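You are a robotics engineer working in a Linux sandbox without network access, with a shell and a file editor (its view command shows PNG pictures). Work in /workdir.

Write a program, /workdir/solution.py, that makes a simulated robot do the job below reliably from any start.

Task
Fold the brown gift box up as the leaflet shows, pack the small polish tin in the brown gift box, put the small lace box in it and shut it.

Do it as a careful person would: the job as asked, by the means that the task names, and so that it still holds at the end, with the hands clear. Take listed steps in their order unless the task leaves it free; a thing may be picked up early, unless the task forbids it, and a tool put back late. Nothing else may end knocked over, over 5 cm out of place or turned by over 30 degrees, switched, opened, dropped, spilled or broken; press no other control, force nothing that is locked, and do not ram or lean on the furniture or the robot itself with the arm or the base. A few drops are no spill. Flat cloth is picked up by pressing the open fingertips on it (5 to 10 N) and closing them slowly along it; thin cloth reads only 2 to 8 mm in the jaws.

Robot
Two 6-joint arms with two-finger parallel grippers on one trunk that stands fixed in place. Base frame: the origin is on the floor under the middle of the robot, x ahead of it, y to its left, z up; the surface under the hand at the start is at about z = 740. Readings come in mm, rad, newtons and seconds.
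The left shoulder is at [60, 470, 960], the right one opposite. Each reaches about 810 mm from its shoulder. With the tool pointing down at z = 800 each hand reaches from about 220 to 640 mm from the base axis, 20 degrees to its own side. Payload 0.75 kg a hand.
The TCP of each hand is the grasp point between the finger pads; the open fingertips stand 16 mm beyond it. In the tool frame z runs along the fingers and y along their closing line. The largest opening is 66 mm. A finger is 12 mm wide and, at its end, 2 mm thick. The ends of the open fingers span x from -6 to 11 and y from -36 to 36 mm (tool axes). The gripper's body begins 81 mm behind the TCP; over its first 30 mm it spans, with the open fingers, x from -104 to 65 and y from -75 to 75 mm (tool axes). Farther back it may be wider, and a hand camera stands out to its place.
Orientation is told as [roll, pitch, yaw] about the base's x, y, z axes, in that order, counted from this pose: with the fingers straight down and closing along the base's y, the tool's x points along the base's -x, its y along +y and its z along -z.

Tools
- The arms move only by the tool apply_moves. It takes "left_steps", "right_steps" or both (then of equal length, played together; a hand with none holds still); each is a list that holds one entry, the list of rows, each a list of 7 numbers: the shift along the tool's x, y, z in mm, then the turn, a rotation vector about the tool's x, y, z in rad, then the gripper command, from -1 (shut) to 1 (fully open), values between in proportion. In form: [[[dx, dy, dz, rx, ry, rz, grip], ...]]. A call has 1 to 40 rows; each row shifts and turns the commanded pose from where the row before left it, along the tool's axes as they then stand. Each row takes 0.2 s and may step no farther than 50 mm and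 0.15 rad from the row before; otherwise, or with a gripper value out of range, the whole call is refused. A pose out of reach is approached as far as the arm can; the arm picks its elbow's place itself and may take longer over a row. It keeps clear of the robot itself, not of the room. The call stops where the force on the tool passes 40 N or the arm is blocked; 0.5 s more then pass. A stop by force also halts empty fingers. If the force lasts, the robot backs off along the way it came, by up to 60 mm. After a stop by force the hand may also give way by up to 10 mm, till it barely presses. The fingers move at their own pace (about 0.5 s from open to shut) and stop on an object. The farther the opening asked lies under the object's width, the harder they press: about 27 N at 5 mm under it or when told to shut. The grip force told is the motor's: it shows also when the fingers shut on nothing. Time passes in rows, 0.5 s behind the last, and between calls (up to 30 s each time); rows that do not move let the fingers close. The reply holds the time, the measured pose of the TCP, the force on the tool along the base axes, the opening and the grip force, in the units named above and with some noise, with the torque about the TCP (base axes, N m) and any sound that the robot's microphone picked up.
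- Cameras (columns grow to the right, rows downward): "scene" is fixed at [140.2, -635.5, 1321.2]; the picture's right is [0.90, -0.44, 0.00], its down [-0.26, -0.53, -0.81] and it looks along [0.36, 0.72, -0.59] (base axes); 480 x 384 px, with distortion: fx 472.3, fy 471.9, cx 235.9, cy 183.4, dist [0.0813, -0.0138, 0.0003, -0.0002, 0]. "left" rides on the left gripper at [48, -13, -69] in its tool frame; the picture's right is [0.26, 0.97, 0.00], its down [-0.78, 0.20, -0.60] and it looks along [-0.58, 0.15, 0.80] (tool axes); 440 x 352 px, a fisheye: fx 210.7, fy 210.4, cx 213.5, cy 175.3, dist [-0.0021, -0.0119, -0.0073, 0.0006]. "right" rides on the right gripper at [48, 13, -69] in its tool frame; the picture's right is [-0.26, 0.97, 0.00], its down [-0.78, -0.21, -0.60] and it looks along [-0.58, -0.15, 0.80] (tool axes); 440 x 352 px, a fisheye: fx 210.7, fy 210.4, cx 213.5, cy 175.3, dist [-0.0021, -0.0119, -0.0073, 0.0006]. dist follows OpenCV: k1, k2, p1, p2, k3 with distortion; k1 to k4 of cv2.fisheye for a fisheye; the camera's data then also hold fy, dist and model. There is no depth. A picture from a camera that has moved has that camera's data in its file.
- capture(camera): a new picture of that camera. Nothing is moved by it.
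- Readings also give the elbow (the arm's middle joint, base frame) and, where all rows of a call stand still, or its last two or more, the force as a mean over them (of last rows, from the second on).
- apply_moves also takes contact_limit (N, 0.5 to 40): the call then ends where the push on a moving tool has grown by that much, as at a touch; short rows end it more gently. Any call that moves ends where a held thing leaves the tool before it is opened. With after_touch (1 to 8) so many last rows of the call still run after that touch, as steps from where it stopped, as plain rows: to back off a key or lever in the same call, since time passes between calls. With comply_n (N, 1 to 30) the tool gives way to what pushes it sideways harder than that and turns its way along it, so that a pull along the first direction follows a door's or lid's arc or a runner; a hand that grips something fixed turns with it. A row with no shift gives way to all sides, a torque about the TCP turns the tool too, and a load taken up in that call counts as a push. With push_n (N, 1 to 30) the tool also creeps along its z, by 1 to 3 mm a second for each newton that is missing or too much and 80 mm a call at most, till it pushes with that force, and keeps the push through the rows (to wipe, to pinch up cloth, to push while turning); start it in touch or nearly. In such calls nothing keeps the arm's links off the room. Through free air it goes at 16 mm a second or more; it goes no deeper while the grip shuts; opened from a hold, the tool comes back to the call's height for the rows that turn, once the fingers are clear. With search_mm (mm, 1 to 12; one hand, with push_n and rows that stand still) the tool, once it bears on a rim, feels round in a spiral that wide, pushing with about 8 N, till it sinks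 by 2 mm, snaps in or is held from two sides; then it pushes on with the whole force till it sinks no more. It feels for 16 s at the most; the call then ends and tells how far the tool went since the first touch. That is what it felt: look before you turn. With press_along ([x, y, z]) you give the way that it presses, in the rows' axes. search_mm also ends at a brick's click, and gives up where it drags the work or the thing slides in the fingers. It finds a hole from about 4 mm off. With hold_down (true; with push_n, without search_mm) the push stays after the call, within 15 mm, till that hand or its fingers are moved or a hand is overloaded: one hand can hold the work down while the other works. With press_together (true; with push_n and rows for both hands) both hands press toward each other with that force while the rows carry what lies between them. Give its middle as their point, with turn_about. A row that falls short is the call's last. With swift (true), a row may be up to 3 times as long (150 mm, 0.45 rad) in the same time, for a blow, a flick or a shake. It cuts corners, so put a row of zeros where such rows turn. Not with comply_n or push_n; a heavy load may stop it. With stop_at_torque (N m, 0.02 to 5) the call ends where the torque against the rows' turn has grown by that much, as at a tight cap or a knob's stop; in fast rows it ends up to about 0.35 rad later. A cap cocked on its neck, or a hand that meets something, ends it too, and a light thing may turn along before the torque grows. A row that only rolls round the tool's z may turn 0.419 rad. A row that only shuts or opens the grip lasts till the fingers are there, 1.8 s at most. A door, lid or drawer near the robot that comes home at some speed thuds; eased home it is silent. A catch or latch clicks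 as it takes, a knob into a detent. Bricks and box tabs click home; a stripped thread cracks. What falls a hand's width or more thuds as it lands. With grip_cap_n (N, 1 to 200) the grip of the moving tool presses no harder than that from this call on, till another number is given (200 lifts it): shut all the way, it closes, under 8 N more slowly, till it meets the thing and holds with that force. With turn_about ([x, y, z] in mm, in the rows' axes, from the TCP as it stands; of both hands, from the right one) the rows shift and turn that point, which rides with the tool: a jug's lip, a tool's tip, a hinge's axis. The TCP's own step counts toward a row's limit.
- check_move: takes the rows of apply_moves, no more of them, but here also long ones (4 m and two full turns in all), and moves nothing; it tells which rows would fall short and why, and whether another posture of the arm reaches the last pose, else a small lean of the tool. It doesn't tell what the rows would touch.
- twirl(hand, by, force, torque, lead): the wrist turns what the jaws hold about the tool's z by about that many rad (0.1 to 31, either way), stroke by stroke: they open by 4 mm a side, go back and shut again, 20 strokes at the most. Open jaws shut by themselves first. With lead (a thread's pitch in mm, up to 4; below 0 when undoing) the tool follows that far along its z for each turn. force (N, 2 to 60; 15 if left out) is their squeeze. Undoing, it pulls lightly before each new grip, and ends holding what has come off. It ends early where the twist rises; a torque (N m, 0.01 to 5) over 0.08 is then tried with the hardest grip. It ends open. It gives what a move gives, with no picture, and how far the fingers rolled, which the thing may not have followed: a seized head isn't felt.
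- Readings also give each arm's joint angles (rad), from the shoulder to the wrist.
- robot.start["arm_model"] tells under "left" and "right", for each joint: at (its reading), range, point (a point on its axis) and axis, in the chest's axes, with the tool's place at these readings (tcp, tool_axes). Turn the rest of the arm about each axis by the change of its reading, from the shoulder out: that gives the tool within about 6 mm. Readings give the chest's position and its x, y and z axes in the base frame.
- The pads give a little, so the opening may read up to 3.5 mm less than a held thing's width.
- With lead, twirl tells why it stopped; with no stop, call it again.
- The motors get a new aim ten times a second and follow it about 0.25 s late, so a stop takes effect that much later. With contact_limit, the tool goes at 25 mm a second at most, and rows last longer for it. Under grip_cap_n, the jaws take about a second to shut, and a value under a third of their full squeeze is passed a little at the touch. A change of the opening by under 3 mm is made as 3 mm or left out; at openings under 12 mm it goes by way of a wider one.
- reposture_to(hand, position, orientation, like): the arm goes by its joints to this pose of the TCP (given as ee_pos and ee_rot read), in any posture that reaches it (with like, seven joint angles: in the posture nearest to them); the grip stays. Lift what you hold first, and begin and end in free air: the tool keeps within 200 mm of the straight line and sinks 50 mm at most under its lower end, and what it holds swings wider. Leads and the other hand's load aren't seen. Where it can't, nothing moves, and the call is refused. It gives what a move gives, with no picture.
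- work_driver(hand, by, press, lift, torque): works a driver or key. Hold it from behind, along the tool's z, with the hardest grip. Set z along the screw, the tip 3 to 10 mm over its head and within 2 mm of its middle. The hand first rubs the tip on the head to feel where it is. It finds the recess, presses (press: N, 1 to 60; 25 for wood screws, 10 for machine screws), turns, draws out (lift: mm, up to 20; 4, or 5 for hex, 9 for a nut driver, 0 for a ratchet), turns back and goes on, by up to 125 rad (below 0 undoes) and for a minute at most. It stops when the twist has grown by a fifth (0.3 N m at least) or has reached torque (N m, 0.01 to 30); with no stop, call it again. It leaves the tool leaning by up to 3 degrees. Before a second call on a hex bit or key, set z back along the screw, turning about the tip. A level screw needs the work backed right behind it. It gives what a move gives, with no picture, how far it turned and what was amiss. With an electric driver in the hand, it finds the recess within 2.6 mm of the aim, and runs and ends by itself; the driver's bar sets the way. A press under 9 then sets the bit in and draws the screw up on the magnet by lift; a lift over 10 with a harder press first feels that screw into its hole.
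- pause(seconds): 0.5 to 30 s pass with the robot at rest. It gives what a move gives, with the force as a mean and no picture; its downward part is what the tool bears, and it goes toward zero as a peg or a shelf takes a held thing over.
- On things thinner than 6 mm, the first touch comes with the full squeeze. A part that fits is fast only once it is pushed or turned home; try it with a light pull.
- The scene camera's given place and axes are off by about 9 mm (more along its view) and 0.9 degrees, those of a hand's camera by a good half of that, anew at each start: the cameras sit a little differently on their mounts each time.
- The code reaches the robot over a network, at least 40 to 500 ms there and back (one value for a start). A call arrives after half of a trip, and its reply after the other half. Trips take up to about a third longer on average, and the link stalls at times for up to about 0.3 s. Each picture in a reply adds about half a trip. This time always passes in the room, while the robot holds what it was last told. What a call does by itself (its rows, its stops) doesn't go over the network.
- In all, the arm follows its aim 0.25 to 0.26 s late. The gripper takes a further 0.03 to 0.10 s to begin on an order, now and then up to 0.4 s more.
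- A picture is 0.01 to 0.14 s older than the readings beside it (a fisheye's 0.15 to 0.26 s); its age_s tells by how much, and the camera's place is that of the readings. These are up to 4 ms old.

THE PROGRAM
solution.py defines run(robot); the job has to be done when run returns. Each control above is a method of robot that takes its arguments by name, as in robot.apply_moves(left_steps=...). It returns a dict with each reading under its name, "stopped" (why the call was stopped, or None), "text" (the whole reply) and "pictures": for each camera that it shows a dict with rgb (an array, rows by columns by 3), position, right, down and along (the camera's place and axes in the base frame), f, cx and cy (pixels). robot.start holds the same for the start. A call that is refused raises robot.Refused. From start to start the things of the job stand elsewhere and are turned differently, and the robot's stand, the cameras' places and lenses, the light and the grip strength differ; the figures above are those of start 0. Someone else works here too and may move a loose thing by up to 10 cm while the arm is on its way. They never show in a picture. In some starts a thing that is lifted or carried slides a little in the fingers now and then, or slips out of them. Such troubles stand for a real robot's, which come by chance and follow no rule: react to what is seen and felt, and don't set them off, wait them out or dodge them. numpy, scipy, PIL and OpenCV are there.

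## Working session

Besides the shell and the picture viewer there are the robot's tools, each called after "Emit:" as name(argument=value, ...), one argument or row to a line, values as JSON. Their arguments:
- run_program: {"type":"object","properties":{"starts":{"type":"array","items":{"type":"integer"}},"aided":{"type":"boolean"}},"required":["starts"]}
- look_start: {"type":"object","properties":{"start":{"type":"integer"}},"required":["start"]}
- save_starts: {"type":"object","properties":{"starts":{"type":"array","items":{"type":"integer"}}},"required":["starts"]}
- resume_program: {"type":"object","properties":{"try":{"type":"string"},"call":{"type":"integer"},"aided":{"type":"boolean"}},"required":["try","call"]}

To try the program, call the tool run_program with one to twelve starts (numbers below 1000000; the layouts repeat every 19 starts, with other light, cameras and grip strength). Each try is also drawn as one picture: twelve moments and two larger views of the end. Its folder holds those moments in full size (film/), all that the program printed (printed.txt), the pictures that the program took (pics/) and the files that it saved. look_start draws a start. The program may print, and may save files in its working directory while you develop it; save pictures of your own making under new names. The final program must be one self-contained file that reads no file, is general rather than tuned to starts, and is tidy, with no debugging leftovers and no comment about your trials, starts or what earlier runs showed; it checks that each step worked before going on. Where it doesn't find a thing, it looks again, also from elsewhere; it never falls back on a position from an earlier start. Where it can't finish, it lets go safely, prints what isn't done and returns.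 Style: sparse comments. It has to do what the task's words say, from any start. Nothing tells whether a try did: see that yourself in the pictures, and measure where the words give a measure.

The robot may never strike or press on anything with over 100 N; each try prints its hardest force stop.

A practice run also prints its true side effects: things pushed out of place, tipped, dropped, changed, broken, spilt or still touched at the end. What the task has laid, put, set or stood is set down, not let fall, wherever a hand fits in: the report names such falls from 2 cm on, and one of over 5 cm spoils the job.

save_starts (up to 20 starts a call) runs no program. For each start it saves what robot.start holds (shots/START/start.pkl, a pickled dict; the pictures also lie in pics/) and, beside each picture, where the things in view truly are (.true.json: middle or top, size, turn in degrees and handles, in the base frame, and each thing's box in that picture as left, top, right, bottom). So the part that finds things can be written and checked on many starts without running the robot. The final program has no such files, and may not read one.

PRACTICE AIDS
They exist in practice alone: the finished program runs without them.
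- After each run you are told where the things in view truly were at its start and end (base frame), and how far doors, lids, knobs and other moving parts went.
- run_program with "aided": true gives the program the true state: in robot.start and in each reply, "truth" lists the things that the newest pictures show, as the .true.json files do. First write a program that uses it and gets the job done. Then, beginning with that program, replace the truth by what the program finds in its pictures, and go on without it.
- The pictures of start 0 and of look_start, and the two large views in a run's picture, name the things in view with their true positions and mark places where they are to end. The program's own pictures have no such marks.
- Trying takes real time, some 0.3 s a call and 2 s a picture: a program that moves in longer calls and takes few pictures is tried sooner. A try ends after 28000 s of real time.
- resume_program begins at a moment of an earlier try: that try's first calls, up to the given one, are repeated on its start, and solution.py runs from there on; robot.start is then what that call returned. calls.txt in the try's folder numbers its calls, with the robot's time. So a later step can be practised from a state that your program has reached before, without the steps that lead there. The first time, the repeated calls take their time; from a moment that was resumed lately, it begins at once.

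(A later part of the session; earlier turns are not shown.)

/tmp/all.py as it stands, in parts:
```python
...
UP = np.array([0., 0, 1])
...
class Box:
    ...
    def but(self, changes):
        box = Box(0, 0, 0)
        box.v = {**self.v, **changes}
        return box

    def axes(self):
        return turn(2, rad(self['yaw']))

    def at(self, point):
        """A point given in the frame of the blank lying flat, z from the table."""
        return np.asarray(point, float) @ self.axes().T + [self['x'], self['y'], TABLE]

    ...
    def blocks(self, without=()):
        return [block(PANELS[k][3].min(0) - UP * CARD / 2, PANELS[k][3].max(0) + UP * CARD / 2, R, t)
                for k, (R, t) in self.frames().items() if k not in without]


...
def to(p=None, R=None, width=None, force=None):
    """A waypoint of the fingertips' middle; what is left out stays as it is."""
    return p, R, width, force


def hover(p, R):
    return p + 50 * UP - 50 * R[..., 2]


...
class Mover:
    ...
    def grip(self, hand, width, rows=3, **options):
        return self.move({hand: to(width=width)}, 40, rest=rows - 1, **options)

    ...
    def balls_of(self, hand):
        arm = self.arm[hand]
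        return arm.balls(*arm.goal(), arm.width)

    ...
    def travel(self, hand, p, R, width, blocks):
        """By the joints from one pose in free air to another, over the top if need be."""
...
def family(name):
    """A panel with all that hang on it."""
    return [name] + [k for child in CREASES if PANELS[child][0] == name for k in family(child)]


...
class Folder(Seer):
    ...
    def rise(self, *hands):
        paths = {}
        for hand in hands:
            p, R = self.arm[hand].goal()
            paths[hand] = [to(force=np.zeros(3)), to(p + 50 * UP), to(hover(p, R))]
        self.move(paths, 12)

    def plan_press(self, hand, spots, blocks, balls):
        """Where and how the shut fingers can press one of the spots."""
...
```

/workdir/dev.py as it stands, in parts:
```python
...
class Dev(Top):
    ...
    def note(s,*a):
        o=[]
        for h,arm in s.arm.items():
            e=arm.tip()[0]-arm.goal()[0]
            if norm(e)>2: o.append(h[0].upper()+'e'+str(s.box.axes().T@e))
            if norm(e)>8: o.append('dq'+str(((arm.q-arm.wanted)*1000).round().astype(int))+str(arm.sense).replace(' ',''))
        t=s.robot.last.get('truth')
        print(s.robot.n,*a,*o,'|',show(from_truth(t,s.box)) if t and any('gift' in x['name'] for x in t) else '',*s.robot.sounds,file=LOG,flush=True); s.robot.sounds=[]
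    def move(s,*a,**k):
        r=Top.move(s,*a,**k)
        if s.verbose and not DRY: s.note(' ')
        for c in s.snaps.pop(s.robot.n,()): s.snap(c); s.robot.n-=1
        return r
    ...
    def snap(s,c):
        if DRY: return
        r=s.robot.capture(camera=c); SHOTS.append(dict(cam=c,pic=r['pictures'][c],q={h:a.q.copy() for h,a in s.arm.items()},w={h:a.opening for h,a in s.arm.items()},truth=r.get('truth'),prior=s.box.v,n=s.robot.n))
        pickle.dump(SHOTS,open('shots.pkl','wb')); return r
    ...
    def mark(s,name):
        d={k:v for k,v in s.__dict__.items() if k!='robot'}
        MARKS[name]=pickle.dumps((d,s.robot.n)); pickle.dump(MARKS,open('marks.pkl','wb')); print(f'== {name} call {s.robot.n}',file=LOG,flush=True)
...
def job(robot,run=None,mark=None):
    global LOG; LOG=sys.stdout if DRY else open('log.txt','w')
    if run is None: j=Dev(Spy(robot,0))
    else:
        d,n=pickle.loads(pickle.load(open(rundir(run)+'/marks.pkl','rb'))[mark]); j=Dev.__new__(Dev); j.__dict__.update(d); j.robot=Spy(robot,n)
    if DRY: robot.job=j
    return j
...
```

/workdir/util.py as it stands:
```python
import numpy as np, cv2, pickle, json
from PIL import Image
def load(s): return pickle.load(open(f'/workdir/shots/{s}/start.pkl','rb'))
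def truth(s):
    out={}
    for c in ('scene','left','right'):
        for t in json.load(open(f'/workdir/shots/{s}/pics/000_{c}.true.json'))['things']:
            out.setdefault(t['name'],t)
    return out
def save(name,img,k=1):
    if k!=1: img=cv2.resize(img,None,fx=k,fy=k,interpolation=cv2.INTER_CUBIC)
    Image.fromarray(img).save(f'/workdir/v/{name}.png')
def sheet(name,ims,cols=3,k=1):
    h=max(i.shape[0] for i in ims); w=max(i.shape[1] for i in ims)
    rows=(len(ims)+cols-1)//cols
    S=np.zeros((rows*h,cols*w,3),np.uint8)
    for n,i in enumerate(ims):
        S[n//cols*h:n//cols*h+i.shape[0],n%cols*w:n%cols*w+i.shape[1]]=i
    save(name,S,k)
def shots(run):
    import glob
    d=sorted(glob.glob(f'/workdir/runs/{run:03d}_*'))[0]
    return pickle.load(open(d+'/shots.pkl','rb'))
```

```bash
cd /workdir && cat src/c_move.py src/d_see.py src/e_fold.py
```

```text
def to(p=None, R=None, width=None, force=None):
    """A waypoint of the fingertips' middle; what is left out stays as it is."""
    return p, R, width, force


def hover(p, R):
    return p + 50 * UP - 50 * R[..., 2]


def clearance(centres, blocks, balls=None, slack=SLACK):
    low = [middle[2] + abs(R[2]) @ half < TABLE + 9 for R, middle, half in blocks]
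    d = np.minimum(distance_to(itertools.compress(blocks, low), centres), centres[..., 2] - TABLE) + slack
    d = np.minimum(d, distance_to([b for b, flat in zip(blocks, low) if not flat], centres))
    if balls is not None:
        points = balls.reshape(-1, 3).astype(np.float32)
        radii = np.resize(RADII, len(points)).astype(np.float32)
        flat = centres.reshape(-1, 3).astype(np.float32)
        near = [np.sqrt(np.maximum((c * c).sum(1)[:, None] - 2 * c @ points.T + (points * points).sum(1), 0)) - radii
                for c in np.array_split(flat, 1 + len(flat) // 4000)]
        d = np.minimum(d, np.concatenate([n.min(1) for n in near]).reshape(d.shape) - 4)
    return (d - RADII).min(-1)


class Mover:
    def __init__(self, robot):
        self.robot = robot
        self.arm = {h: Arm(robot.start, h) for h in HANDS}
        self.fixtures = [PLATFORM]

    def heard(self, reply):
        for arm in self.arm.values():
            arm.read(reply)
        return reply

    def send(self, ways, **options):
        """Plays each hand's list of joint angles, opening and push."""
        for first in range(0, max(map(len, ways.values())), 40):
            steps = {h + '_steps': [[self.arm[h].row(*d) for d in way[first:first + 40]]] for h, way in ways.items()}
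            reply = self.heard(self.robot.apply_moves(**steps, **options))
            if reply['stopped'] or 'out of reach' in reply['text']:
                for h in HANDS if reply['stopped'] else ways:
                    self.arm[h].settle()
                raise Trouble('move cut short: ' + str(reply['stopped'] or 'out of reach'))
        return reply

    def grip(self, hand, width, rows=3, **options):
        return self.move({hand: to(width=width)}, 40, rest=rows - 1, **options)

    def move(self, paths, step=20., rest=0, exact=False, **options):
        """Straight lines through each hand's waypoints; step is the length of a row."""
        paths = {h: w if isinstance(w, list) else [w] for h, w in paths.items()}
        now = {h: (*self.arm[h].goal(), self.arm[h].width, self.arm[h].force) for h in paths}
        dense = {h: [] for h in paths}
        for i in range(max(map(len, paths.values()))):
            then = {h: [a if b is None else np.array(b, float) for a, b in zip(now[h], w[min(i, len(w) - 1)])]
                    for h, w in paths.items()}
            n = int(np.ceil(max(max(norm(then[h][0] - now[h][0]) / step, norm(then[h][3] - now[h][3]) / 4, 1e-3,
                                    norm(to_vec(now[h][1].T @ then[h][1])) / min(.1, step / 100),
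                                    abs(then[h][2] - now[h][2]) / (2 * step)) for h in paths)))
            for h in paths:
                (p0, R0, w0, f0), (p1, R1, w1, f1) = now[h], then[h]
                spin = to_vec(R0.T @ R1)
                for t in np.arange(1, n + 1) / n:
                    q, spare = self.arm[h].solve(p0 + (p1 - p0) * t, R0 @ from_vec(spin * t))[:2]
                    if spare < -8:
                        raise Trouble(f'out of the {h} arm\'s reach')
                    dense[h].append((q - self.arm[h].offset, w0 + (w1 - w0) * t, f0 + (f1 - f0) * t))
            now = then
        reply = self.send({h: way + way[-1:] * rest for h, way in dense.items()}, **options)
        if exact:
            self.trim(paths)
        return reply

    def trim(self, hands):
        """In free air: takes out what the tips are off."""
        for _ in range(2):
            rows = {}
            for h in hands:
                arm = self.arm[h]
                if norm(arm.tip()[0] - arm.goal()[0]) > 1.2:
                    q, arm.wanted = arm.wanted, arm.learn()
                    rows[h] = [(q, arm.width, arm.force)]
            if rows:
                self.send(rows)

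    def pause(self, seconds):
        self.heard(self.robot.pause(seconds=seconds))

    def balls_of(self, hand):
        arm = self.arm[hand]
        return arm.balls(*arm.goal(), arm.width)

    def choose(self, hand, ways, Rs, width, liking, blocks, balls=None):
        """Of the ways (each with its tool axes), the one with most reach and room to spare."""
        arm = self.arm[hand]
        Rs = Rs[:, None] if Rs.ndim == 3 else Rs
        width = np.broadcast_to(width, ways.shape[:2])
        spare = arm.solve(ways, Rs)[1].min(1)
        cost = liking + 3 * np.exp(-np.maximum(spare, 0) / 12)
        order = [i for i in np.argsort(cost) if spare[i] > 0]
        best, least = None, np.inf
        for first in range(0, len(order), 100):
            some = np.array(order[first:first + 100])
            if cost[some[0]] >= least:
                break
            room = clearance(arm.balls(ways[some], Rs[some], width[some]), blocks + self.fixtures, balls).min(1)
            total = np.where(room > 0, cost[some] + 4 * np.exp(-np.maximum(room, 0) / 7), np.inf)
            if total.min() < least:
                best, least = some[total.argmin()], total.min()
        if best is None:
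            raise Trouble(f'no clear pose for the {hand} hand')
        return best, least

    def travel(self, hand, p, R, width, blocks):
        """By the joints from one pose in free air to another, over the top if need be."""
        arm = self.arm[hand]
        ends = [arm.goal(), (p, R)]
        other, best = self.balls_of(OTHER[hand]), None
        for lift, back in ((0, 0), (40, 0), (80, 20), (40, 80), (140, 50), (100, 150), (200, 150), (40, 220)):
            between = [(a + lift * UP + back * unit((arm.shoulder - a) * [1, 1, 0]), A) for a, A in ends]
            solved = [arm.solve(*pose) for pose in [ends[0], *between, ends[1]]]
            if min(s[1] for s in solved[1:]) < -8:
                continue
            way = []
            for (a, *_), (b, *_) in zip(solved, solved[1:]):
                n = int(np.ceil(max(abs(b - a)[:3].max() / .06, abs(b - a)[3:].sum() / .13)))
                way += [a + (b - a) * (i + 1) / n for i in range(n)]
            way = way or [solved[-1][0]]
            poses = [np.array(x) for x in zip(*map(arm.pose, way))]
            room = clearance(arm.balls(*poses, max(width, arm.width)), blocks + self.fixtures, other, 0).min()
            if best is None or room > best[0] + 3:
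                best = room, way
            if room > 12:
                break
        if best is None or best[0] < -6:
            raise Trouble(f'no clear way for the {hand} hand')
        self.send({hand: [(q - arm.offset, width, np.zeros(3)) for q in best[1]]})

    def anchor(self, hand):
        """Ties the command to a known pose again; the hand is in free air."""
        arm = self.arm[hand]
        p, R = arm.pose(arm.wanted - arm.trailing(arm.wanted))
        angles = Rotation.from_matrix(R @ DOWN).as_euler('xyz')
        self.heard(self.robot.reposture_to(hand=hand, position=list(map(float, p - R @ TIP)),
                                           orientation=list(map(float, angles))))
        arm.sent = p, R


class Seer(Mover):
    def note(self, *words):
        pass


PRESS = 12.
STANCES = grid(range(-180, 180, 20), (5, 15, 25, 35, 45), range(-180, 180, 45))


def family(name):
    """A panel with all that hang on it."""
    return [name] + [k for child in CREASES if PANELS[child][0] == name for k in family(child)]


def standoff(Rs, outward, normal, up):
    """How far a pad's tip stays from a face that the finger's last millimetres touch; outward is from its mate."""
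    corners = np.array([(x, y, -u) for u in (0, up) for x in (-5 - .35 * u, 5 + .3 * u) for y in (.09 * u, 2 + .43 * u)])
    n = np.einsum('...ji,...j->...i', Rs, normal)
    n[..., 1] *= np.sign(np.einsum('...j,...j', Rs[..., 1], outward))
    return CARD / 2 - (n @ corners.T).min(-1)


class Folder(Seer):
    def crease_frame(self, name):
        """Axes along the crease, outward and up, and its middle on the table."""
        _, at, axes, _ = PANELS[name]
        return self.box.axes() @ axes, self.box.at(at)

    def home(self, *hands):
        for hand in hands:
            arm = self.arm[hand]
            centre = self.box.at([0, 30, 0])
            away = unit((arm.shoulder - centre) * [1, 1, 0])
            p = centre + away * 190 + 190 * UP
            self.travel(hand, p, aim(deg(np.arctan2(-away[1], -away[0])), 0), WIDE, self.box.blocks())

    def rise(self, *hands):
        paths = {}
        for hand in hands:
            p, R = self.arm[hand].goal()
            paths[hand] = [to(force=np.zeros(3)), to(p + 50 * UP), to(hover(p, R))]
        self.move(paths, 12)

    def plan_press(self, hand, spots, blocks, balls):
        """Where and how the shut fingers can press one of the spots."""
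        Rs = aim(STANCES[:, 0], STANCES[:, 1], 0, STANCES[:, 2])
        liking = np.tile(STANCES[:, 1] / 60, len(spots)) + np.repeat(np.arange(len(spots)) * .05, len(Rs))
        low = 5 * abs(Rs[:, 2, 0]) + 2 * abs(Rs[:, 2, 1])
        p = (np.array(spots)[:, None] + low[:, None] * UP).reshape(-1, 3)
        Rs = np.tile(Rs, (len(spots), 1, 1))
        i, cost = self.choose(hand, np.stack([p, p + 50 * UP, hover(p, Rs)], 1), Rs, 0., liking, blocks, balls)
        return p[i], Rs[i], cost

    def press(self, hand, p, R, force=PRESS, slow=14):
        self.travel(hand, hover(p, R), R, 0., self.box.blocks())
        self.move({hand: [to(p + 50 * UP), to(p + slow * UP)]}, 15)
        self.move({hand: [to(p), to(force=-force * UP)]}, 5, rest=1)

    def scoops(self, name, tilts, places):
        """Tool axes with one pad facing the crease, and that finger's tip from the tips' middle at full width."""
        axes, _ = self.crease_frame(name)
        c = grid((0,), tilts, range(-48, 49, 8), (-90, 90), places)
        Rs = axes @ aim(c[:, 0] - 90, c[:, 1], c[:, 2], c[:, 3])
        finger = Rs[:, :, 1] * np.sign(Rs[:, :, 1] @ axes[:, 1])[:, None]
        return c, Rs, finger

    @staticmethod
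    def under(length, angle, tilt):
        """Where the tip is, outward and up from the crease, with the panel on it at this angle."""
        t, ramp = rad(angle), rad(85 - tilt)
        slope = np.maximum(t, ramp)
        depth = np.interp(angle, (40, 100), (20, 11))
        out = length * np.cos(t) - depth * np.cos(slope) + CARD / 2 * np.sin(t)
        return out, np.maximum(2, length * np.sin(t) - depth * np.sin(slope) + CARD / 2 * (1 - np.cos(t)))

    def plan_crease(self, name, hand, top, raised, places, spots, length=None):
        """The folding hand's tool axes and path, and the holding hand's pose."""
        length = length or length_of(name)
        axes, origin = self.crease_frame(name)
        parent, at, local, _ = PANELS[name]
        flat = self.flat_under(name)
        c, Rs, finger = self.scoops(name, (30, 36, 42, 48), places)
        drop = 5 * abs(Rs[:, 2, 0])

        def middle(out, up, width=WIDE):
            return origin + np.stack([c[:, 4], out + 0 * drop, up + drop], -1) @ axes.T - finger * width / 2

        edge = raised.on(name, at + np.c_[c[:, 4], c[:, 4] * 0 + length, c[:, 4] * 0] @ local.T)
        edge = (edge - origin) @ axes
        gap = -finger[:, 2] * WIDE
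        entry = np.maximum(edge[:, 2] - np.minimum(gap * .6, 20), 2)
        inward = (edge[:, 2] - entry - 3) * np.tan(rad(c[:, 1] + 5))
        outside = middle(edge[:, 1] + 14, entry)
        way = [hover(outside, Rs), outside + 50 * UP, outside, middle(edge[:, 1] - inward, entry)]
        angles = np.linspace(25, top, int(top / 10))
        widths = np.interp(angles, (70, 130), (WIDE, 24))
        arc = np.stack([middle(*self.under(length, t, c[:, 1]), w) for t, w in zip(angles, widths)], 1)
        liking = ((c[:, 1] - 44) / 9) ** 2 + abs(c[:, 2]) / 60 + np.maximum(0, 22 - edge[:, 2]) / 6
        liking += np.where(gap < 19, 9, 0)
        blocks = flat.blocks(family(name)) + raised.blocks(family(name) + ['base', parent])
        ways = np.concatenate([np.stack(way, 1), arc[:, ::-3]], 1)
        i, cost = self.choose(hand, ways, Rs, np.r_[[WIDE] * 4, widths[::-3]], liking, blocks)
        swept = self.arm[hand].balls(arc[i, ::-2], Rs[i], widths[::-2])
        blocks = flat.blocks([parent]) + [b for t in (60, 100, 140, top) if t <= top
                                          for b in flat.but({name: t}).blocks(set(PANELS) - set(family(name)))]
        hold = self.plan_press(OTHER[hand], self.box.at([(*s, CARD) for s in spots]), blocks, swept)
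        return dict(R=Rs[i], way=[w[i] for w in way], arc=list(zip(arc[i], widths, angles)), hold=hold[:2], cost=cost + hold[2],
                    choice=c[i])

    def flat_under(self, name):
        """The box as it stands while the panel's parent is pressed to the table."""
        if PANELS[name][0] == 'lid':
            return self.box.but({'rock': max(self.box['lid'] - 6, 0), 'lid': max(self.box['lid'] - 6, 0)})
        return self.box.but({'rock': 0})

    def crease(self, name, hand, top, dwell, places, spots, length=None):
        """Gets a finger under the panel and folds it over while the other hand holds its parent down."""
        other, rest = OTHER[hand], self.box
        rocking = PANELS[name][0] == 'base' and self.box[name] < 18
        raised = self.flat_under('lid flap') if rocking else self.box
        plan = self.plan_crease(name, hand, top, raised, places, spots, length)
        if rocking:
            balls = self.arm[hand].balls(np.array(plan['way']), plan['R'], WIDE)
            lid = self.box.at([(x, y, CARD) for y in (165, 145, 190) for x in (0, 35, -35, 65, -65)])
            p, R, _ = self.plan_press(other, lid, raised.blocks(['lid']), balls)
            self.press(other, p, R, 4, 40)
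            self.box = raised
            self.look(hand)
            rest = self.box.but({'rock': 0, 'lid': rest['lid']})
            plan = self.plan_crease(name, hand, top, self.box, places, spots, length)
        self.note(name, plan['choice'], round(plan['cost'], 1), self.box.axes().T @ (plan['hold'][0] - self.box.at([0, 0, 0])))
        way, R = plan['way'], plan['R']
        self.travel(hand, way[0], R, WIDE, self.box.blocks())
        self.move({hand: [to(way[1]), to(way[2])]}, 12, exact=True)
        self.move({hand: to(way[3])}, 6)
        if rocking:
            self.rise(other)
        self.box = rest
        self.press(other, *plan['hold'], slow=35)
        self.box = self.flat_under(name)
        axes, _ = self.crease_frame(name)
        ahead = [(p, w, rad(t)) for p, w, t in plan['arc'] if t > self.box[name] - 10]
        for k in range(0, len(ahead), 3):
            self.move({hand: [to(p, None, w, 2 * axes @ [0, -np.sin(t), np.cos(t)]) for p, w, t in ahead[k:k + 3]]}, 7)
        self.note('top')
        if dwell:
            self.pause(dwell)
        stays = max(.55 * top - 4, self.box[name])
        back = [to(p, None, w, np.zeros(3)) for p, w, t in plan['arc'] if t > stays - 30][::-1]
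        self.move({hand: back + [to(back[-1][0] + 6 * axes[:, 1])]}, 9)
        self.rise(hand)
        self.rise(other)
        self.box = rest.but({name: stays})
        self.home(hand, other)
        self.look()

    def raise_lid(self):
        """Lifts the lid by friction on its edge till its crease keeps an angle."""
        axes, origin = self.crease_frame('lid')
        c, Rs, finger = self.scoops('lid', (12, 18), (0, 25, -25, 45, -45))
        drop = 5 * abs(Rs[:, 2, 0])
        reach = length_of('lid') + length_of('lid flap')

        def middle(radius, t):
            at = np.stack([c[:, 4], radius * np.cos(t) + 0 * drop, radius * np.sin(t) + drop], -1)
            return origin + at @ axes.T - finger * WIDE / 2

        angles = rad([0, 5, 10, 20, 30, 40, 48, 55])
        outside = middle(reach + 9, 0)
        ways = np.stack([hover(outside, Rs), outside + 15 * UP, outside] + [middle(reach - .5, t) for t in angles]
                        + [middle(reach + 30, angles[-1])], 1)
        liking = abs(c[:, 0]) / 20 + abs(c[:, 2]) / 15 + abs(c[:, 4]) / 100
        i, _ = self.choose('right', ways, Rs, WIDE, liking, [])
        blocks = self.box.but({'lid': 60}).blocks(['back wall', 'base'])
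        spots = self.box.at([(x, 88, CARD) for x in (0, 30, -30, 60)])
        p, R, _ = self.plan_press('left', spots, blocks, self.arm['right'].balls(ways[i, 2:], Rs[i], WIDE))
        self.note('lid', c[i])
        self.press('left', p, R, 10)
        self.travel('right', ways[i, 0], Rs[i], WIDE, self.box.blocks())
        self.move({'right': to(ways[i, 1])}, exact=True)
        self.move({'right': to(ways[i, 2])}, 5)
        self.move({'right': to(ways[i, 3], force=-5 * axes[:, 1] - UP)}, 3, rest=1)
        self.move({'right': [to(p, force=-5 * axes @ [0, np.cos(t), np.sin(t)]) for p, t in zip(ways[i, 4:], angles[1:])]}, 7)
        self.note('top')
        self.move({'right': [to(force=np.zeros(3)), to(ways[i, -1])]}, 10)
        self.rise('left')
        self.box = self.box.but({'lid': 20})
        self.home('right', 'left')
        self.look()

    def handles(self):
        """Where the blank can be gripped: panel, tool axes, liking, the way in and the lift."""
        found = []
        if self.box['lid flap'] < 40:
            c, Rs, _ = self.scoops('lid flap', (36, 44, 52), (0, 25, -25, 45, -45))
            out = self.box.axes()[:, 1]
            p = self.box.on('lid flap', np.c_[c[:, 4], c[:, 4] * 0 + 260, c[:, 4] * 0])
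            liking = 1 + abs(c[:, 1] - 46) / 15 + abs(c[:, 2]) / 40 + abs(c[:, 4]) / 100
            found.append(('lid', Rs, liking, [p + 70 * UP + 14 * out, p + 25 * UP + 14 * out, p], 25 * UP - 12 * out))
        for name in ('left side', 'right side', 'front wall'):
            if self.box[name] > 65 and (name != 'front wall' or self.box['inner wall'] > 80):
                axes, origin = self.crease_frame(name)
                c, Rs, _ = self.scoops(name, (0, 10, -10), (0, 22, -22))
                off = -3.3 if name == 'front wall' else 28 / np.tan(rad(self.box[name]))
                p = origin + np.c_[c[:, 4], c[:, 4] * 0 + off, c[:, 4] * 0 + 28] @ axes.T
                liking = abs(c[:, 1]) / 10 + abs(c[:, 2]) / 40 + abs(c[:, 4]) / 60
                found.append((name, Rs, liking, [p + 70 * UP, p + 32 * UP, p], 3 * UP))
        return found

    def plan_shift(self, hand, goal):
        start, plans = self.box.at([0, 0, 0]), []
        for name, Rs, liking, way, lift in self.handles():
            stages = [(0, p) for p in way] + [(t, way[-1] + lift) for t in (0, .33, .67, 1)] + [(1, p) for p in way[::-1]]
            spins = [turn(2, t * wrap(rad(goal['yaw'] - self.box['yaw']))) for t, _ in stages]
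            ways = np.stack([(p - start) @ S.T + start + t * (goal.at([0, 0, 0]) - start) for (t, p), S in zip(stages, spins)], 1)
            Rs = np.stack([S @ Rs for S in spins], 1)
            own = self.box.blocks(family(name) + ['base'] if name == 'lid' else [name, 'wall top', 'inner wall'])
            liking = liking + np.where(clearance(self.arm[hand].balls(way[-1], Rs[:, 0], 36.), own) > 0, 0, 99)
            try:
                i, cost = self.choose(hand, ways, Rs, 36., liking, [])
            except Trouble:
                continue
            plans.append(dict(way=[to(*w) for w in zip(ways[i], Rs[i], (40, 40, 40, 0, 0, 0, 0, 0, 36, 36))], cost=cost, choice=name))
        if not plans:
            raise Trouble('nowhere to grip the box')
        return min(plans, key=lambda plan: plan['cost'])

    def shift(self, x, y, yaw):
        """Takes a raised panel by its faces and slides the blank to a new place."""
        goal = self.box.but({'x': x, 'y': y, 'yaw': yaw})
        hand, plan = self.handier(lambda h: self.plan_shift(h, goal))
        self.note('shift', hand, plan['choice'], round(plan['cost'], 1))
        way = plan['way']
        self.travel(hand, *way[0][:3], self.box.blocks())
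        self.move({hand: way[1:3]}, 10)
        self.move({hand: [to(width=0), way[3]]}, 5, rest=3)
        self.move({hand: way[4:8] + [to(width=36)]}, 6, rest=1)
        self.move({hand: way[8:]}, 8)
        self.box = goal
        self.home(hand, OTHER[hand])
        self.look()

    def plan_ear(self, name, hand):
        """One finger goes round the ear's crease and pinches the ear to the side, which the other backs."""
        side, at = PANELS[name][:2]
        sx, sy = np.sign(at[:2])
        axes = self.box.axes()
        out, end = sx * axes[:, 0], sy * axes[:, 1]
        c = grid((0, 8, -8, -16), range(-48, 49, 8), (-90, 90))
        lean = 48 * np.cos(rad(min(self.box[side], 90)))
        hinge = self.box.at([sx * 86.6, sy * 63, 0])
        angles = np.r_[np.linspace(min(self.box[name], 40) - 22, 150, 12), 168]
        ways, Rs, widths = [], [], []
        for angle, t in zip(angles, rad(angles)):
            late = np.interp(angle, (35, 95), (0, 1))
            tool = axes @ aim(90 + 90 * sx, 25 + (c[:, 0] - 25) * late, c[:, 1], c[:, 2])
            inward = -tool[:, :, 1] * np.sign(tool[:, :, 1] @ out)[:, None]
            along, normal = end * np.cos(t) - out * np.sin(t), out * np.cos(t) + end * np.sin(t)
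            radius = 45 - 7 * late - late * 12 * (tool[:, :, 2] @ along) / tool[:, 2, 2]
            tip = along * radius[:, None] + normal * standoff(tool, inward, normal, 38 - 12 * late)[:, None]
            backing = np.interp(angle, (110, 150, 168), (20 + lean, 6, 1))
            width = np.clip(backing - tip @ out, 7, WIDE) * np.interp(angle, (45, 80), (0, 1))
            tip[:, 2] = np.maximum(7 + 16 * late, 7 + width * inward[:, 2] + 5 * abs(tool[:, 2, 0]))
            ways.append(hinge + tip - inward * width[:, None] / 2)
            Rs.append(tool)
            widths.append(width)
        ways = np.stack([ways[0] + 90 * UP + 10 * out, ways[0] + 45 * UP + 10 * out] + ways, 1)
        Rs, widths = np.stack(Rs[:1] * 2 + Rs, 1), np.stack(widths[:1] * 2 + widths, 1)
        liking = abs(c[:, 0]) / 10 + ((-Rs[:, -1, :, 2] @ end - .2) / .6) ** 2
        i, cost = self.choose(hand, ways, Rs, widths, liking, self.box.blocks(family(side)))
        swept = self.arm[hand].balls(ways[i, ::2], Rs[i, ::2], widths[i, ::2])
        spots = [(sx * x, -sy * y, CARD) for y in (45, 20, 92) for x in (30, 0, -35)]
        blocks = self.box.blocks(['base', 'back wall', 'front wall']) + self.box.but({name: 100}).blocks(set(PANELS) - {name})
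        hold = self.plan_press(OTHER[hand], self.box.at(spots), blocks, swept)
        return dict(R=Rs[i], way=ways[i], widths=widths[i], angles=np.r_[-99, -99, angles], hold=hold[:2],
                    cost=cost + hold[2], choice=c[i])

    @staticmethod
    def handier(planner):
        """The hand whose plan costs less, and that plan."""
        plans = {}
        for hand in HANDS:
            try:
                plans[hand] = planner(hand)
            except Trouble:
                continue
        if not plans:
            raise Trouble('neither hand gets there')
        return min(plans.items(), key=lambda item: item[1]['cost'])

    def fold_ear(self, name):
        hand, plan = self.handier(lambda h: self.plan_ear(name, h))
        self.note(name, hand, plan['choice'], round(plan['cost'], 1))
        self.press(OTHER[hand], *plan['hold'], force=8)
        way = [to(*w) for w in zip(plan['way'], plan['R'], plan['widths'])]
        self.travel(hand, *way[0][:3], self.box.blocks())
        self.move({hand: way[1]}, 12, exact=True)
        for k in range(2, len(way), 3):
            self.move({hand: way[k:k + 3]}, 7, rest=2 * (k + 3 >= len(way)))
        self.move({hand: [w for w, t in zip(way, plan['angles']) if t > 55][::-1]}, 10)
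        self.box = self.box.but({name: 90})
        self.rise(hand)
        self.rise(OTHER[hand])
        self.home(hand, OTHER[hand])
        self.look()

    def plan_roll(self, hand):
        """The inner finger carries the inner wall over and down, till both pinch the double wall."""
        axes = self.box.axes()
        inward = axes[:, 1]
        c = grid((24, 16), range(-48, 49, 8), (-90, 90))
        bent = self.box['wall top'] + self.box['inner wall']
        stages = [(t, bent) for t in np.arange(self.box['front wall'] - 14, 82, 12)]
        stages += [(np.interp(t, (80, 130), (85, 90)), t) for t in np.linspace(min(bent, 70), 161, 10)]
        ways, Rs, widths = [], [], []
        for wall, over in stages:
            R, t = self.box.but({'front wall': wall, 'wall top': over / 2, 'inner wall': over / 2}).frames()['inner wall']
            tool = axes @ aim(90, c[:, 0] * np.interp(over, (100, 160), (1, 0)), c[:, 1], c[:, 2])
            finger = tool[:, :, 1] * np.sign(tool[:, :, 1] @ inward)[:, None]
            tip = R @ [0, -121.3 - np.interp(over, (110, 160), (37, 42)), 0] + t - R[:, 2] * standoff(tool, finger, -R[:, 2], 10)[:, None]
            width = ((tip - self.box.at([0, -68, 0])) @ inward + np.interp(over, (60, 100, 150), (25, 7, 2))) / (finger @ inward)
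            widths.append(np.clip(width, 9, WIDE) if over > 60 else np.clip(width, 30, WIDE))
            ways.append(tip - finger * widths[-1][:, None] / 2)
            Rs.append(tool)
        ways = np.stack([ways[0] + 50 * UP - 30 * inward, ways[0] - 20 * inward] + ways, 1)
        Rs, widths = np.stack(Rs[:1] * 2 + Rs, 1), np.stack(widths[:1] * 2 + widths, 1)
        liking = (24 - c[:, 0]) / 8 + (c[:, 1] / 40) ** 2
        blocks = self.box.blocks(family('front wall') + ['left front ear', 'right front ear'])
        i, cost = self.choose(hand, ways, Rs, widths, liking, blocks)
        return dict(R=Rs[i], way=ways[i], widths=widths[i], cost=cost, choice=c[i])

    def roll(self, hand):
        other = OTHER[hand]
        plan = self.plan_roll(hand)
        swept = self.arm[hand].balls(plan['way'][::2], plan['R'][::2], plan['widths'][::2])
        spots = [(x, y, CARD) for y in (10, 25, 40) for x in (0, 25, -25)]
        hold = self.plan_press(other, self.box.at(spots), self.box.blocks(['base']), swept)
        self.note('roll', plan['choice'], round(plan['cost'], 1), round(hold[2], 1))
        self.press(other, *hold[:2], force=15)
        way = [to(*w) for w in zip(plan['way'], plan['R'], plan['widths'])]
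        self.travel(hand, *way[0][:3], self.box.blocks())
        self.move({hand: way[1]}, 12, exact=True)
        self.move({hand: way[2:-7]}, 6)
        self.move({hand: way[-7:]}, 5)
        self.mark('low')
        for k in range(3):
            r = self.grip(hand, 0, 5)
            self.note('pinched', self.arm[hand].opening, r[hand + '_grip_force'])
            if self.arm[hand].opening < 12:
                break
            self.grip(hand, 26)
        self.snap('scene'); self.snap(hand); self.mark('pinch')
        self.grip(hand, 26)
        self.rise(hand)
        self.rise(other)
        self.box = self.box.but({'front wall': 90, 'wall top': 90, 'inner wall': 90})
        self.home(hand, other)
        self.look()
```

```bash
cd /workdir && cat dev.py solution.py dry.py dry_mock.py show.py
```

```text
"""harness: truth-based looks, logging, checkpoints"""
import sys,glob,pickle,os,time,traceback
SRC=''.join(open(f).read() for f in sorted(glob.glob('/workdir/src/*.py')))
open('/tmp/all.py','w').write(SRC); exec(compile(SRC,'/tmp/all.py','exec'))
np.set_printoptions(precision=1,suppress=True,linewidth=200)
DRY=bool(os.environ.get('DRY'))
def from_truth(t,box):
    t={x['name'][15:] or 'base':x for x in t if x['name'].startswith('brown gift box') and 'inside' not in x['name']}
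    box=box.but({k:x['now'] for k,x in t.items() if 'now' in x})
    if 'base' in t: box=box.but({'x':t['base']['centre'][0],'y':t['base']['centre'][1],'yaw':t['base']['yaw']%360})
    keys=['x','y','yaw','z','rock','roll']+[k for k in CREASES if k not in t]; v0=np.array([box[k] for k in keys],float)
    def res(v):
        F=box.but(dict(zip(keys,v))).frames(); r=[(v-v0)[3:]*.003]
        for k,x in t.items():
            if k=='base': r.append(F[k][1]-x['centre'])
            else:
                R,o=F[PANELS[k][0]]; a=R@PANELS[k][2][:,0]; d=x['pivot']-(R@PANELS[k][1]+o); r.append(d if 'ear' in k else d-a*(a@d))
        return np.concatenate(r)
    s=least_squares(res,v0,loss='soft_l1',max_nfev=15); x=s.x.copy(); x[3:]=(x[3:]+150)%360-150; return box.but(dict(zip(keys,x)))
def short(k): return ''.join(w[0] for w in k.split()) if ' ' in k else k
def show(box): return ' '.join(f'{short(k)}={v:.1f}' if k in('x','y','yaw') else f'{short(k)}={v:.0f}' for k,v in box.v.items() if abs(v)>1.4)
class Spy:
    def __init__(s,robot,n): s.r=robot; s.n=n; s.start=robot.start; s.last=robot.start; s.Refused=getattr(robot,'Refused',Exception); s.sounds=[]
    def __getattr__(s,k):
        def f(**kw):
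            r=getattr(s.r,k)(**kw); s.n+=1; s.last=r
            s.sounds+=[l for l in r['text'].split('\n') if any(w in l for w in('sound','click','thud','heard','out of reach'))]
            return r
        return f
Top=[c for c in list(globals().values()) if isinstance(c,type) and issubclass(c,Mover)][-1]
class Dev(Top):
    truthful=True
    def note(s,*a):
        o=[]
        for h,arm in s.arm.items():
            e=arm.tip()[0]-arm.goal()[0]
            if norm(e)>2: o.append(h[0].upper()+'e'+str(s.box.axes().T@e))
            if norm(e)>8: o.append('dq'+str(((arm.q-arm.wanted)*1000).round().astype(int))+str(arm.sense).replace(' ',''))
        t=s.robot.last.get('truth')
        print(s.robot.n,*a,*o,'|',show(from_truth(t,s.box)) if t and any('gift' in x['name'] for x in t) else '',*s.robot.sounds,file=LOG,flush=True); s.robot.sounds=[]
    def move(s,*a,**k):
        r=Top.move(s,*a,**k)
        if s.verbose and not DRY: s.note(' ')
        for c in s.snaps.pop(s.robot.n,()): s.snap(c); s.robot.n-=1
        return r
    verbose=False; snaps={}
    def send(s,rows,**k):
        r=Top.send(s,rows,**k)
        if DRY:
            for h in rows:
                c=clearance(s.balls_of(h),s.fixtures,s.balls_of(OTHER[h]))
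                if c<0: print(s.robot.n,'TIGHT',h,round(float(c)),round(float(clearance(s.balls_of(h),s.fixtures))))
        return r
    def n(s,h,*w): s.note(*w,s.arm[h].opening,s.robot.last.get(h+'_grip_force'))
    def snap(s,c):
        if DRY: return
        r=s.robot.capture(camera=c); SHOTS.append(dict(cam=c,pic=r['pictures'][c],q={h:a.q.copy() for h,a in s.arm.items()},w={h:a.opening for h,a in s.arm.items()},truth=r.get('truth'),prior=s.box.v,n=s.robot.n))
        pickle.dump(SHOTS,open('shots.pkl','wb')); return r
    def look(s,*hands,**k):
        if not s.truthful: return Top.look(s,*hands,**k)
        if DRY: return
        T=[]
        for h in hands or HANDS: T+=s.snap(h)['truth']
        s.box=from_truth(T,s.box); print(s.robot.n,f'look#{len(SHOTS)-1}',show(s.box),file=LOG,flush=True)
    def mark(s,name):
        d={k:v for k,v in s.__dict__.items() if k!='robot'}
        MARKS[name]=pickle.dumps((d,s.robot.n)); pickle.dump(MARKS,open('marks.pkl','wb')); print(f'== {name} call {s.robot.n}',file=LOG,flush=True)
SHOTS=[];MARKS={};LOG=None
def rundir(n): return glob.glob(f'/workdir/runs/{n:03d}_*')[0]
def job(robot,run=None,mark=None):
    global LOG; LOG=sys.stdout if DRY else open('log.txt','w')
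    if run is None: j=Dev(Spy(robot,0))
    else:
        d,n=pickle.loads(pickle.load(open(rundir(run)+'/marks.pkl','rb'))[mark]); j=Dev.__new__(Dev); j.__dict__.update(d); j.robot=Spy(robot,n)
    if DRY: robot.job=j
    return j
def guarded(f):
    def run(robot):
        try: f(robot)
        except Exception: traceback.print_exc(limit=-4,file=LOG); LOG.flush()
    return run
def known0(j):
    j.arm['left'].offset=rad([.7,0,.4,-2,-1.3,3]); j.arm['right'].offset=rad([-.1,.3,-.4,.1,0,-.2]); j.box=Box(395,29,175)
    j.fixtures+=[block((-97,-210,0),(97,210,60),turn(2,rad(-7)),(719,-6,740)),block((-60,-210,0),(97,210,150),turn(2,rad(-7)),(719,-6,740)),block((-10,-210,0),(97,210,265),turn(2,rad(-7)),(719,-6,740)),block((289,256,740),(343,310,759)),block((500,245,740),(578,325,758))]
    for h in HANDS: j.anchor(h)
    j.home(*HANDS)
import sys; sys.path.insert(0,'/workdir')
from dev import *
@guarded
def run(robot):
    j=job(robot,32,'pinch'); h='left'; a=j.arm[h]
    def n(w): j.note(w,a.opening,j.robot.last.get(h+'_grip_force'))
    j.snap(h); n('start')
    for f in(6,12):
        j.move({h:to(force=-f*UP)},5,rest=2); n(f)
    j.move({h:to(force=0*UP)},5,rest=1)
    j.grip(h,0,6,grip_cap_n=6); n('cap')
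    for f in(6,12,18):
        j.move({h:to(force=-f*UP)},5,rest=2); n(f)
    j.snap(h)
    j.move({h:to(force=0*UP)},5,rest=1)
    j.grip(h,26,4,grip_cap_n=200); n('open')
    j.rise(h); n('up')
"""kinematic dry run of solution.py: python3 dry.py [start]"""
import sys,os,runpy,time
os.environ['DRY']='1'
from util import load
import dev; from dev import *
from dry_mock import Mock
os.makedirs('/tmp/dry',exist_ok=True); os.chdir('/tmp/dry'); t=time.time()
runpy.run_path('/workdir/solution.py')['run'](Mock(int(sys.argv[1]) if len(sys.argv)>1 else 0)); print('dry ok',round(time.time()-t,1),'s')
from util import load
from dev import *
class Mock:
    def __init__(s,n): s.start=load(n); s.job=None
    def reply(s,**k):
        r=dict(s.start); r['text']=''; r['stopped']=None
        for h,a in s.job.arm.items():
            p,R=a.pose(a.wanted); r[h+'_ee_pos']=p-R@TIP; r[h+'_ee_rot']=Rotation.from_matrix(R@DOWN).as_euler('xyz'); r[h+'_opening']=max(a.width,2)
        return r
    apply_moves=pause=reposture_to=reply
    def capture(s,**k): return dict(text='',stopped=None,pictures={})
import sys,glob
from util import *
d=sorted(glob.glob('/workdir/runs/*'))[-1] if len(sys.argv)<2 or sys.argv[1]=='-' else glob.glob(f'/workdir/runs/{int(sys.argv[1]):03d}_*')[0]
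print(d); print(open(d+'/log.txt').read()[-6000:])
try:
    S=pickle.load(open(d+'/shots.pkl','rb')); idx=[int(a) for a in sys.argv[2:]] or range(len(S))[-3:]
    ims=[S[i]['pic']['rgb'].copy() for i in idx]
    for i,im in zip(idx,ims): cv2.putText(im,str(i),(3,18),0,.6,(0,255,0),2)
    sheet('a',ims,min(len(ims),3) if len(ims)!=4 else 2)
except Exception as e: print(e)
```

```bash
cd /workdir && cat > solution.py <<'E'
import sys; sys.path.insert(0,'/workdir')
from dev import *
@guarded
def run(robot):
    j=job(robot,32,'pinch'); h='left'; a=j.arm[h]; o='right'
    def n(w): j.note(w,a.opening,j.robot.last.get(h+'_grip_force'))
    j.box=j.box.but({'front wall':90,'wall top':68,'inner wall':112,'x':424.8,'y':8.8,'yaw':194.7})
    n('start')
    j.rise(o)
    spots=j.box.at([(x,-62.5,53) for x in(60,-60,70,-70,50,-50)])
    p,R,c=j.plan_press(o,spots,j.box.blocks(family('front wall')+['left front ear','right front ear']),j.balls_of(h))
    j.note('plan',j.box.axes().T@(p-j.box.at([0,0,0])),R[:,2],c)
    j.travel(o,hover(p,R),R,0.,j.box.blocks())
    j.move({o:[to(p+50*UP),to(p+12*UP)]},15,exact=True)
    j.move({o:[to(p),to(force=-6*UP)]},5,rest=2); n(6)
    j.snap(h); j.mark('top')
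    for f in(12,20):
        j.move({o:to(force=-f*UP)},5,rest=2); n(f)
    j.grip(h,0,6,grip_cap_n=3); n('cap')
    j.grip(h,14,6,grip_cap_n=200); n('14')
    j.grip(h,26,4); n('open')
    j.snap(h)
    j.rise(o); n('up'); j.rise(h); n('up')
E
python3 - <<'E'
import json,glob
t=json.load(open(glob.glob('/workdir/shots/0/pics/*scene*.true.json')[0]))
t=t if isinstance(t,list) else t.get('things',t)
for x in t:
    if any(w in x['name'] for w in('inner','wall top','lid flap','inside')) or x['name']=='brown gift box': print(x)
E
python3 dry.py
```

```text
{'name': 'brown gift box', 'centre': [395.0, 29.0, 741.0], 'size': [173.0, 133.0, 3.0], 'yaw': 175.0, 'tilt': 0, 'foot_top_z': [740.0, 743.0], 'box': [146, 178, 253, 239]}
{'name': 'brown gift box inside', 'top': [395.0, 28.0, 743.0], 'size': [146.0, 96.0], 'yaw': 175.0}
{'name': 'brown gift box inner wall', 'centre': [408.0, 174.0, 741.0], 'handles': [[410.0, 190.0, 741.0]], 'moves': 'turns', 'axis': [1.0, -0.09, 0.0], 'pivot': [406.0, 150.0, 741.0], 'now': -0.0, 'shut_open': [90.0, 0.0], 'box': [139, 154, 218, 181]}
200 start 8.4 0.1 Le[-2.7 -4.4  4.5] Re[-0.   3.2 -1.9] | 
201 plan [ 70.  -62.5  55.1] [ 0.4  0.1 -0.9] 1.00079492928589 | 
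204 6 2 0.1 | 
== top call 204
205 12 2 0.1 | 
206 20 2 0.1 | 
207 cap 2 0.1 | 
208 14 14.0 0.1 | 
209 open 26.0 0.1 | 
210 up 26.0 0.1 | 
211 up 26.0 0.1 | 
dry ok 0.1 s
```

Emit:
resume_program(
  try="032_start0",
  call=200,
  aided=true,
)

```text
start 0: the program ran to its end; ended at 529 s after 13 calls; force stops 0; side effects: care box front is still touched; care box inner is still touched; picture: runs/035_start0/film.png
truly, at the start (base frame, mm): brown gift box middle [395.0, 29.0, 741.0], turned 175.0 degrees; small polish tin middle [316.0, 283.0, 749.0], turned -86.0 degrees; brown gift box inside top [395.0, 28.0, 743.0], turned 175.0 degrees; small lace box middle [538.0, 285.0, 749.0], turned -131.0 degrees; shoe cream jar middle [378.0, 455.0, 766.0], turned -85.0 degrees; shoe cream jar middle [463.0, 455.0, 766.0], turned -100.0 degrees; brown gift box right back ear middle [277.0, -50.0, 741.0], turned to 0.0 degrees (shut 90.0, open 0.0); brown gift box right side middle [285.0, 40.0, 741.0], turned to 0.0 degrees (shut 90.0, open 0.0); shoe cream jar middle [548.0, 455.0, 766.0], turned -70.0 degrees; brown gift box back wall middle [387.0, -61.0, 741.0], turned to -0.0 degrees (shut 90.0, open 0.0); brown gift box right lid wing middle [279.0, -140.0, 741.0], turned to 0.0 degrees (shut 90.0, open 0.0); foot rest middle [403.0, 540.0, 753.0], turned 0.0 degrees; brown gift box lid middle [379.0, -146.0, 741.0], turned to -0.0 degrees (shut 90.0, open 0.0); brown gift box right front ear middle [293.0, 132.0, 741.0], turned to -0.0 degrees (shut 90.0, open 0.0); brown gift box inner wall middle [408.0, 174.0, 741.0], turned to -0.0 degrees (shut 90.0, open 0.0); thumb nut middle [528.0, 540.0, 747.0], turned 0.0 degrees
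truly, at the end (base frame, mm): brown gift box middle [424.0, 24.0, 809.0], turned -165.0 degrees; small polish tin middle [316.0, 283.0, 749.0], turned -86.0 degrees; brown gift box inside top [424.0, 22.0, 810.0], turned -165.0 degrees; small lace box middle [538.0, 285.0, 749.0], turned -131.0 degrees; brown gift box front wall middle [410.0, 72.0, 860.0], turned to 87.8 degrees (shut 90.0, open 0.0); brown gift box inner wall middle [415.0, 55.0, 860.0], turned to 96.7 degrees (shut 90.0, open 0.0); brown gift box wall top middle [414.0, 60.0, 883.0], turned to 54.6 degrees (shut 90.0, open 0.0); brown gift box right front ear middle [356.0, 53.0, 859.0], turned to 89.7 degrees (shut 90.0, open 0.0); brown gift box right side middle [342.0, -9.0, 831.0], turned to 88.4 degrees (shut 90.0, open 0.0); brown gift box left side middle [511.0, 37.0, 831.0], turned to 87.5 degrees (shut 90.0, open 0.0); brown gift box left back ear middle [501.0, -29.0, 802.0], turned to 80.1 degrees (shut 90.0, open 0.0); brown gift box right back ear middle [383.0, -57.0, 803.0], turned to 89.3 degrees (shut 90.0, open 0.0); brown gift box back wall middle [445.0, -54.0, 769.0], turned to -0.0 degrees (shut 90.0, open 0.0); brown gift box lid middle [467.0, -134.0, 751.0], turned to 18.7 degrees (shut 90.0, open 0.0); brown gift box left lid wing middle [564.0, -110.0, 750.0], turned to 0.0 degrees (shut 90.0, open 0.0); brown gift box right lid wing middle [371.0, -163.0, 750.0], turned to 0.1 degrees (shut 90.0, open 0.0)
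truly, parts that move: brown gift box right back ear turns from 90 (shut) to 0 (open) degrees: 0 at the start, 0 to 89.6 on the way, 89.3 at the end; brown gift box right side turns from 90 (shut) to 0 (open) degrees: 0 at the start, 0 to 88.4 on the way, 88.4 at the end; brown gift box back wall turns from 90 (shut) to 0 (open) degrees: -0 at the start, -0 to -0 on the way, -0 at the end; brown gift box right lid wing turns from 90 (shut) to 0 (open) degrees: 0 at the start, 0 to 0.1 on the way, 0.1 at the end; brown gift box lid turns from 90 (shut) to 0 (open) degrees: -0 at the start, -0 to 18.7 on the way, 18.7 at the end; brown gift box right front ear turns from 90 (shut) to 0 (open) degrees: -0 at the start, -0 to 90.1 on the way, 89.7 at the end; brown gift box inner wall turns from 90 (shut) to 0 (open) degrees: -0 at the start, -0 to 112.1 on the way, 96.7 at the end; brown gift box front wall turns from 90 (shut) to 0 (open) degrees: 90.5 at the start, 87.8 to 90.6 on the way, 87.8 at the end
```

```bash
cd /workdir && python3 show.py - | cut -c1-220
```

```text
/workdir/runs/035_start0
200 start 8.4 23.4 Le[-2.7 -4.4  4.5] Re[-0.   3.2 -1.9] | x=424.8 y=8.9 yaw=194.7 fw=90 wt=68 iw=112 lid=15 lf=6 rs=88 rfe=90 rbe=90 ls=88 lfe=92 lbe=80
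201   Le[-2.4 -2.   4.7] | x=425.1 y=6.1 yaw=194.6 fw=90 wt=68 iw=112 lid=16 lf=6 rs=88 rfe=90 rbe=90 ls=88 lfe=92 lbe=80
201 plan [ 70.  -62.5  55.1] [ 0.4  0.1 -0.9] 1.00079492928589 Le[-2.4 -2.   4.7] | x=425.1 y=6.1 yaw=194.6 fw=90 wt=68 iw=112 lid=16 lf=6 rs=88 rfe=90 rbe=90 ls=88 lfe=92 lbe=80
203   Le[-2.2 -0.4  4.5] | x=425.5 y=4.8 yaw=194.6 fw=90 wt=68 iw=112 lid=16 lf=5 rs=88 rfe=90 rbe=90 ls=88 lfe=92 lbe=80
204   Le[-1.8  0.4  4.6] Re[ 0.4  1.8 -2.2] | x=425.5 y=4.1 yaw=194.8 fw=90 wt=68 iw=112 lid=16 lf=6 rs=88 rfe=90 rbe=90 ls=88 lfe=92 lbe=80
204 6 8.4 23.6 Le[-1.8  0.4  4.6] Re[ 0.4  1.8 -2.2] | x=425.5 y=4.1 yaw=194.8 fw=90 wt=68 iw=112 lid=16 lf=6 rs=88 rfe=90 rbe=90 ls=88 lfe=92 lbe=80
== top call 205
206   Le[-1.9  0.5  4.6] Re[ 0.4  2.  -2.3] | x=425.5 y=4.0 yaw=194.8 fw=90 wt=68 iw=112 lid=16 lf=6 rs=88 rfe=90 rbe=90 ls=88 lfe=92 lbe=80
206 12 8.4 23.9 Le[-1.9  0.5  4.6] Re[ 0.4  2.  -2.3] | x=425.5 y=4.0 yaw=194.8 fw=90 wt=68 iw=112 lid=16 lf=6 rs=88 rfe=90 rbe=90 ls=88 lfe=92 lbe=80
207   Le[-1.3  0.9  4.6] Re[ 1.1  2.6 -2.6] | x=425.4 y=3.5 yaw=194.9 fw=90 wt=68 iw=112 lid=16 lf=6 rs=88 rfe=90 rbe=90 ls=88 lfe=92 lbe=80
207 20 8.4 23.6 Le[-1.3  0.9  4.6] Re[ 1.1  2.6 -2.6] | x=425.4 y=3.5 yaw=194.9 fw=90 wt=68 iw=112 lid=16 lf=6 rs=88 rfe=90 rbe=90 ls=88 lfe=92 lbe=80
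208   Le[-0.9  1.2  4.3] Re[ 1.6  3.  -2.6] | x=424.7 y=3.4 yaw=195.0 fw=90 wt=70 iw=110 lid=16 lf=6 rs=88 rfe=90 rbe=90 ls=88 lfe=92 lbe=80
208 cap 9.1 4.7 Le[-0.9  1.2  4.3] Re[ 1.6  3.  -2.6] | x=424.7 y=3.4 yaw=195.0 fw=90 wt=70 iw=110 lid=16 lf=6 rs=88 rfe=90 rbe=90 ls=88 lfe=92 lbe=80
209   Le[-0.3  1.   3.2] Re[ 2.1  3.4 -2.5] | x=424.6 y=2.9 yaw=195.2 fw=91 wt=69 iw=110 lid=16 lf=6 rs=88 rfe=90 rbe=90 ls=88 lfe=92 lbe=80
209 14 14.1 0.0 Le[-0.3  1.   3.2] Re[ 2.1  3.4 -2.5] | x=424.6 y=2.9 yaw=195.2 fw=91 wt=69 iw=110 lid=16 lf=6 rs=88 rfe=90 rbe=90 ls=88 lfe=92 lbe=80
210   Le[-1.   1.4  2.4] Re[ 2.3  3.7 -2.5] | x=424.5 y=2.7 yaw=195.2 fw=91 wt=69 iw=110 lid=16 lf=6 rs=88 rfe=90 rbe=90 ls=88 lfe=92 lbe=80
210 open 25.8 0.0 Le[-1.   1.4  2.4] Re[ 2.3  3.7 -2.5] | x=424.5 y=2.7 yaw=195.2 fw=91 wt=69 iw=110 lid=16 lf=6 rs=88 rfe=90 rbe=90 ls=88 lfe=92 lbe=80
212   Le[-0.4  1.7  1.3] | x=425.1 y=10.0 yaw=198.3 fw=88 wt=59 iw=98 lid=16 lf=6 rs=88 rfe=90 rbe=90 ls=88 lfe=92 lbe=80
212 up 26.2 0.6 Le[-0.4  1.7  1.3] | x=425.1 y=10.0 yaw=198.3 fw=88 wt=59 iw=98 lid=16 lf=6 rs=88 rfe=90 rbe=90 ls=88 lfe=92 lbe=80
213   | x=421.2 y=32.9 yaw=195.4 z=20 rock=25 fw=88 wt=55 iw=97 lid=19 lf=6 rs=88 rfe=90 rbe=89 ls=88 lfe=92 lbe=80
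213 up 26.2 2.2 | x=421.2 y=32.9 yaw=195.4 z=20 rock=25 fw=88 wt=55 iw=97 lid=19 lf=6 rs=88 rfe=90 rbe=89 ls=88 lfe=92 lbe=80
```

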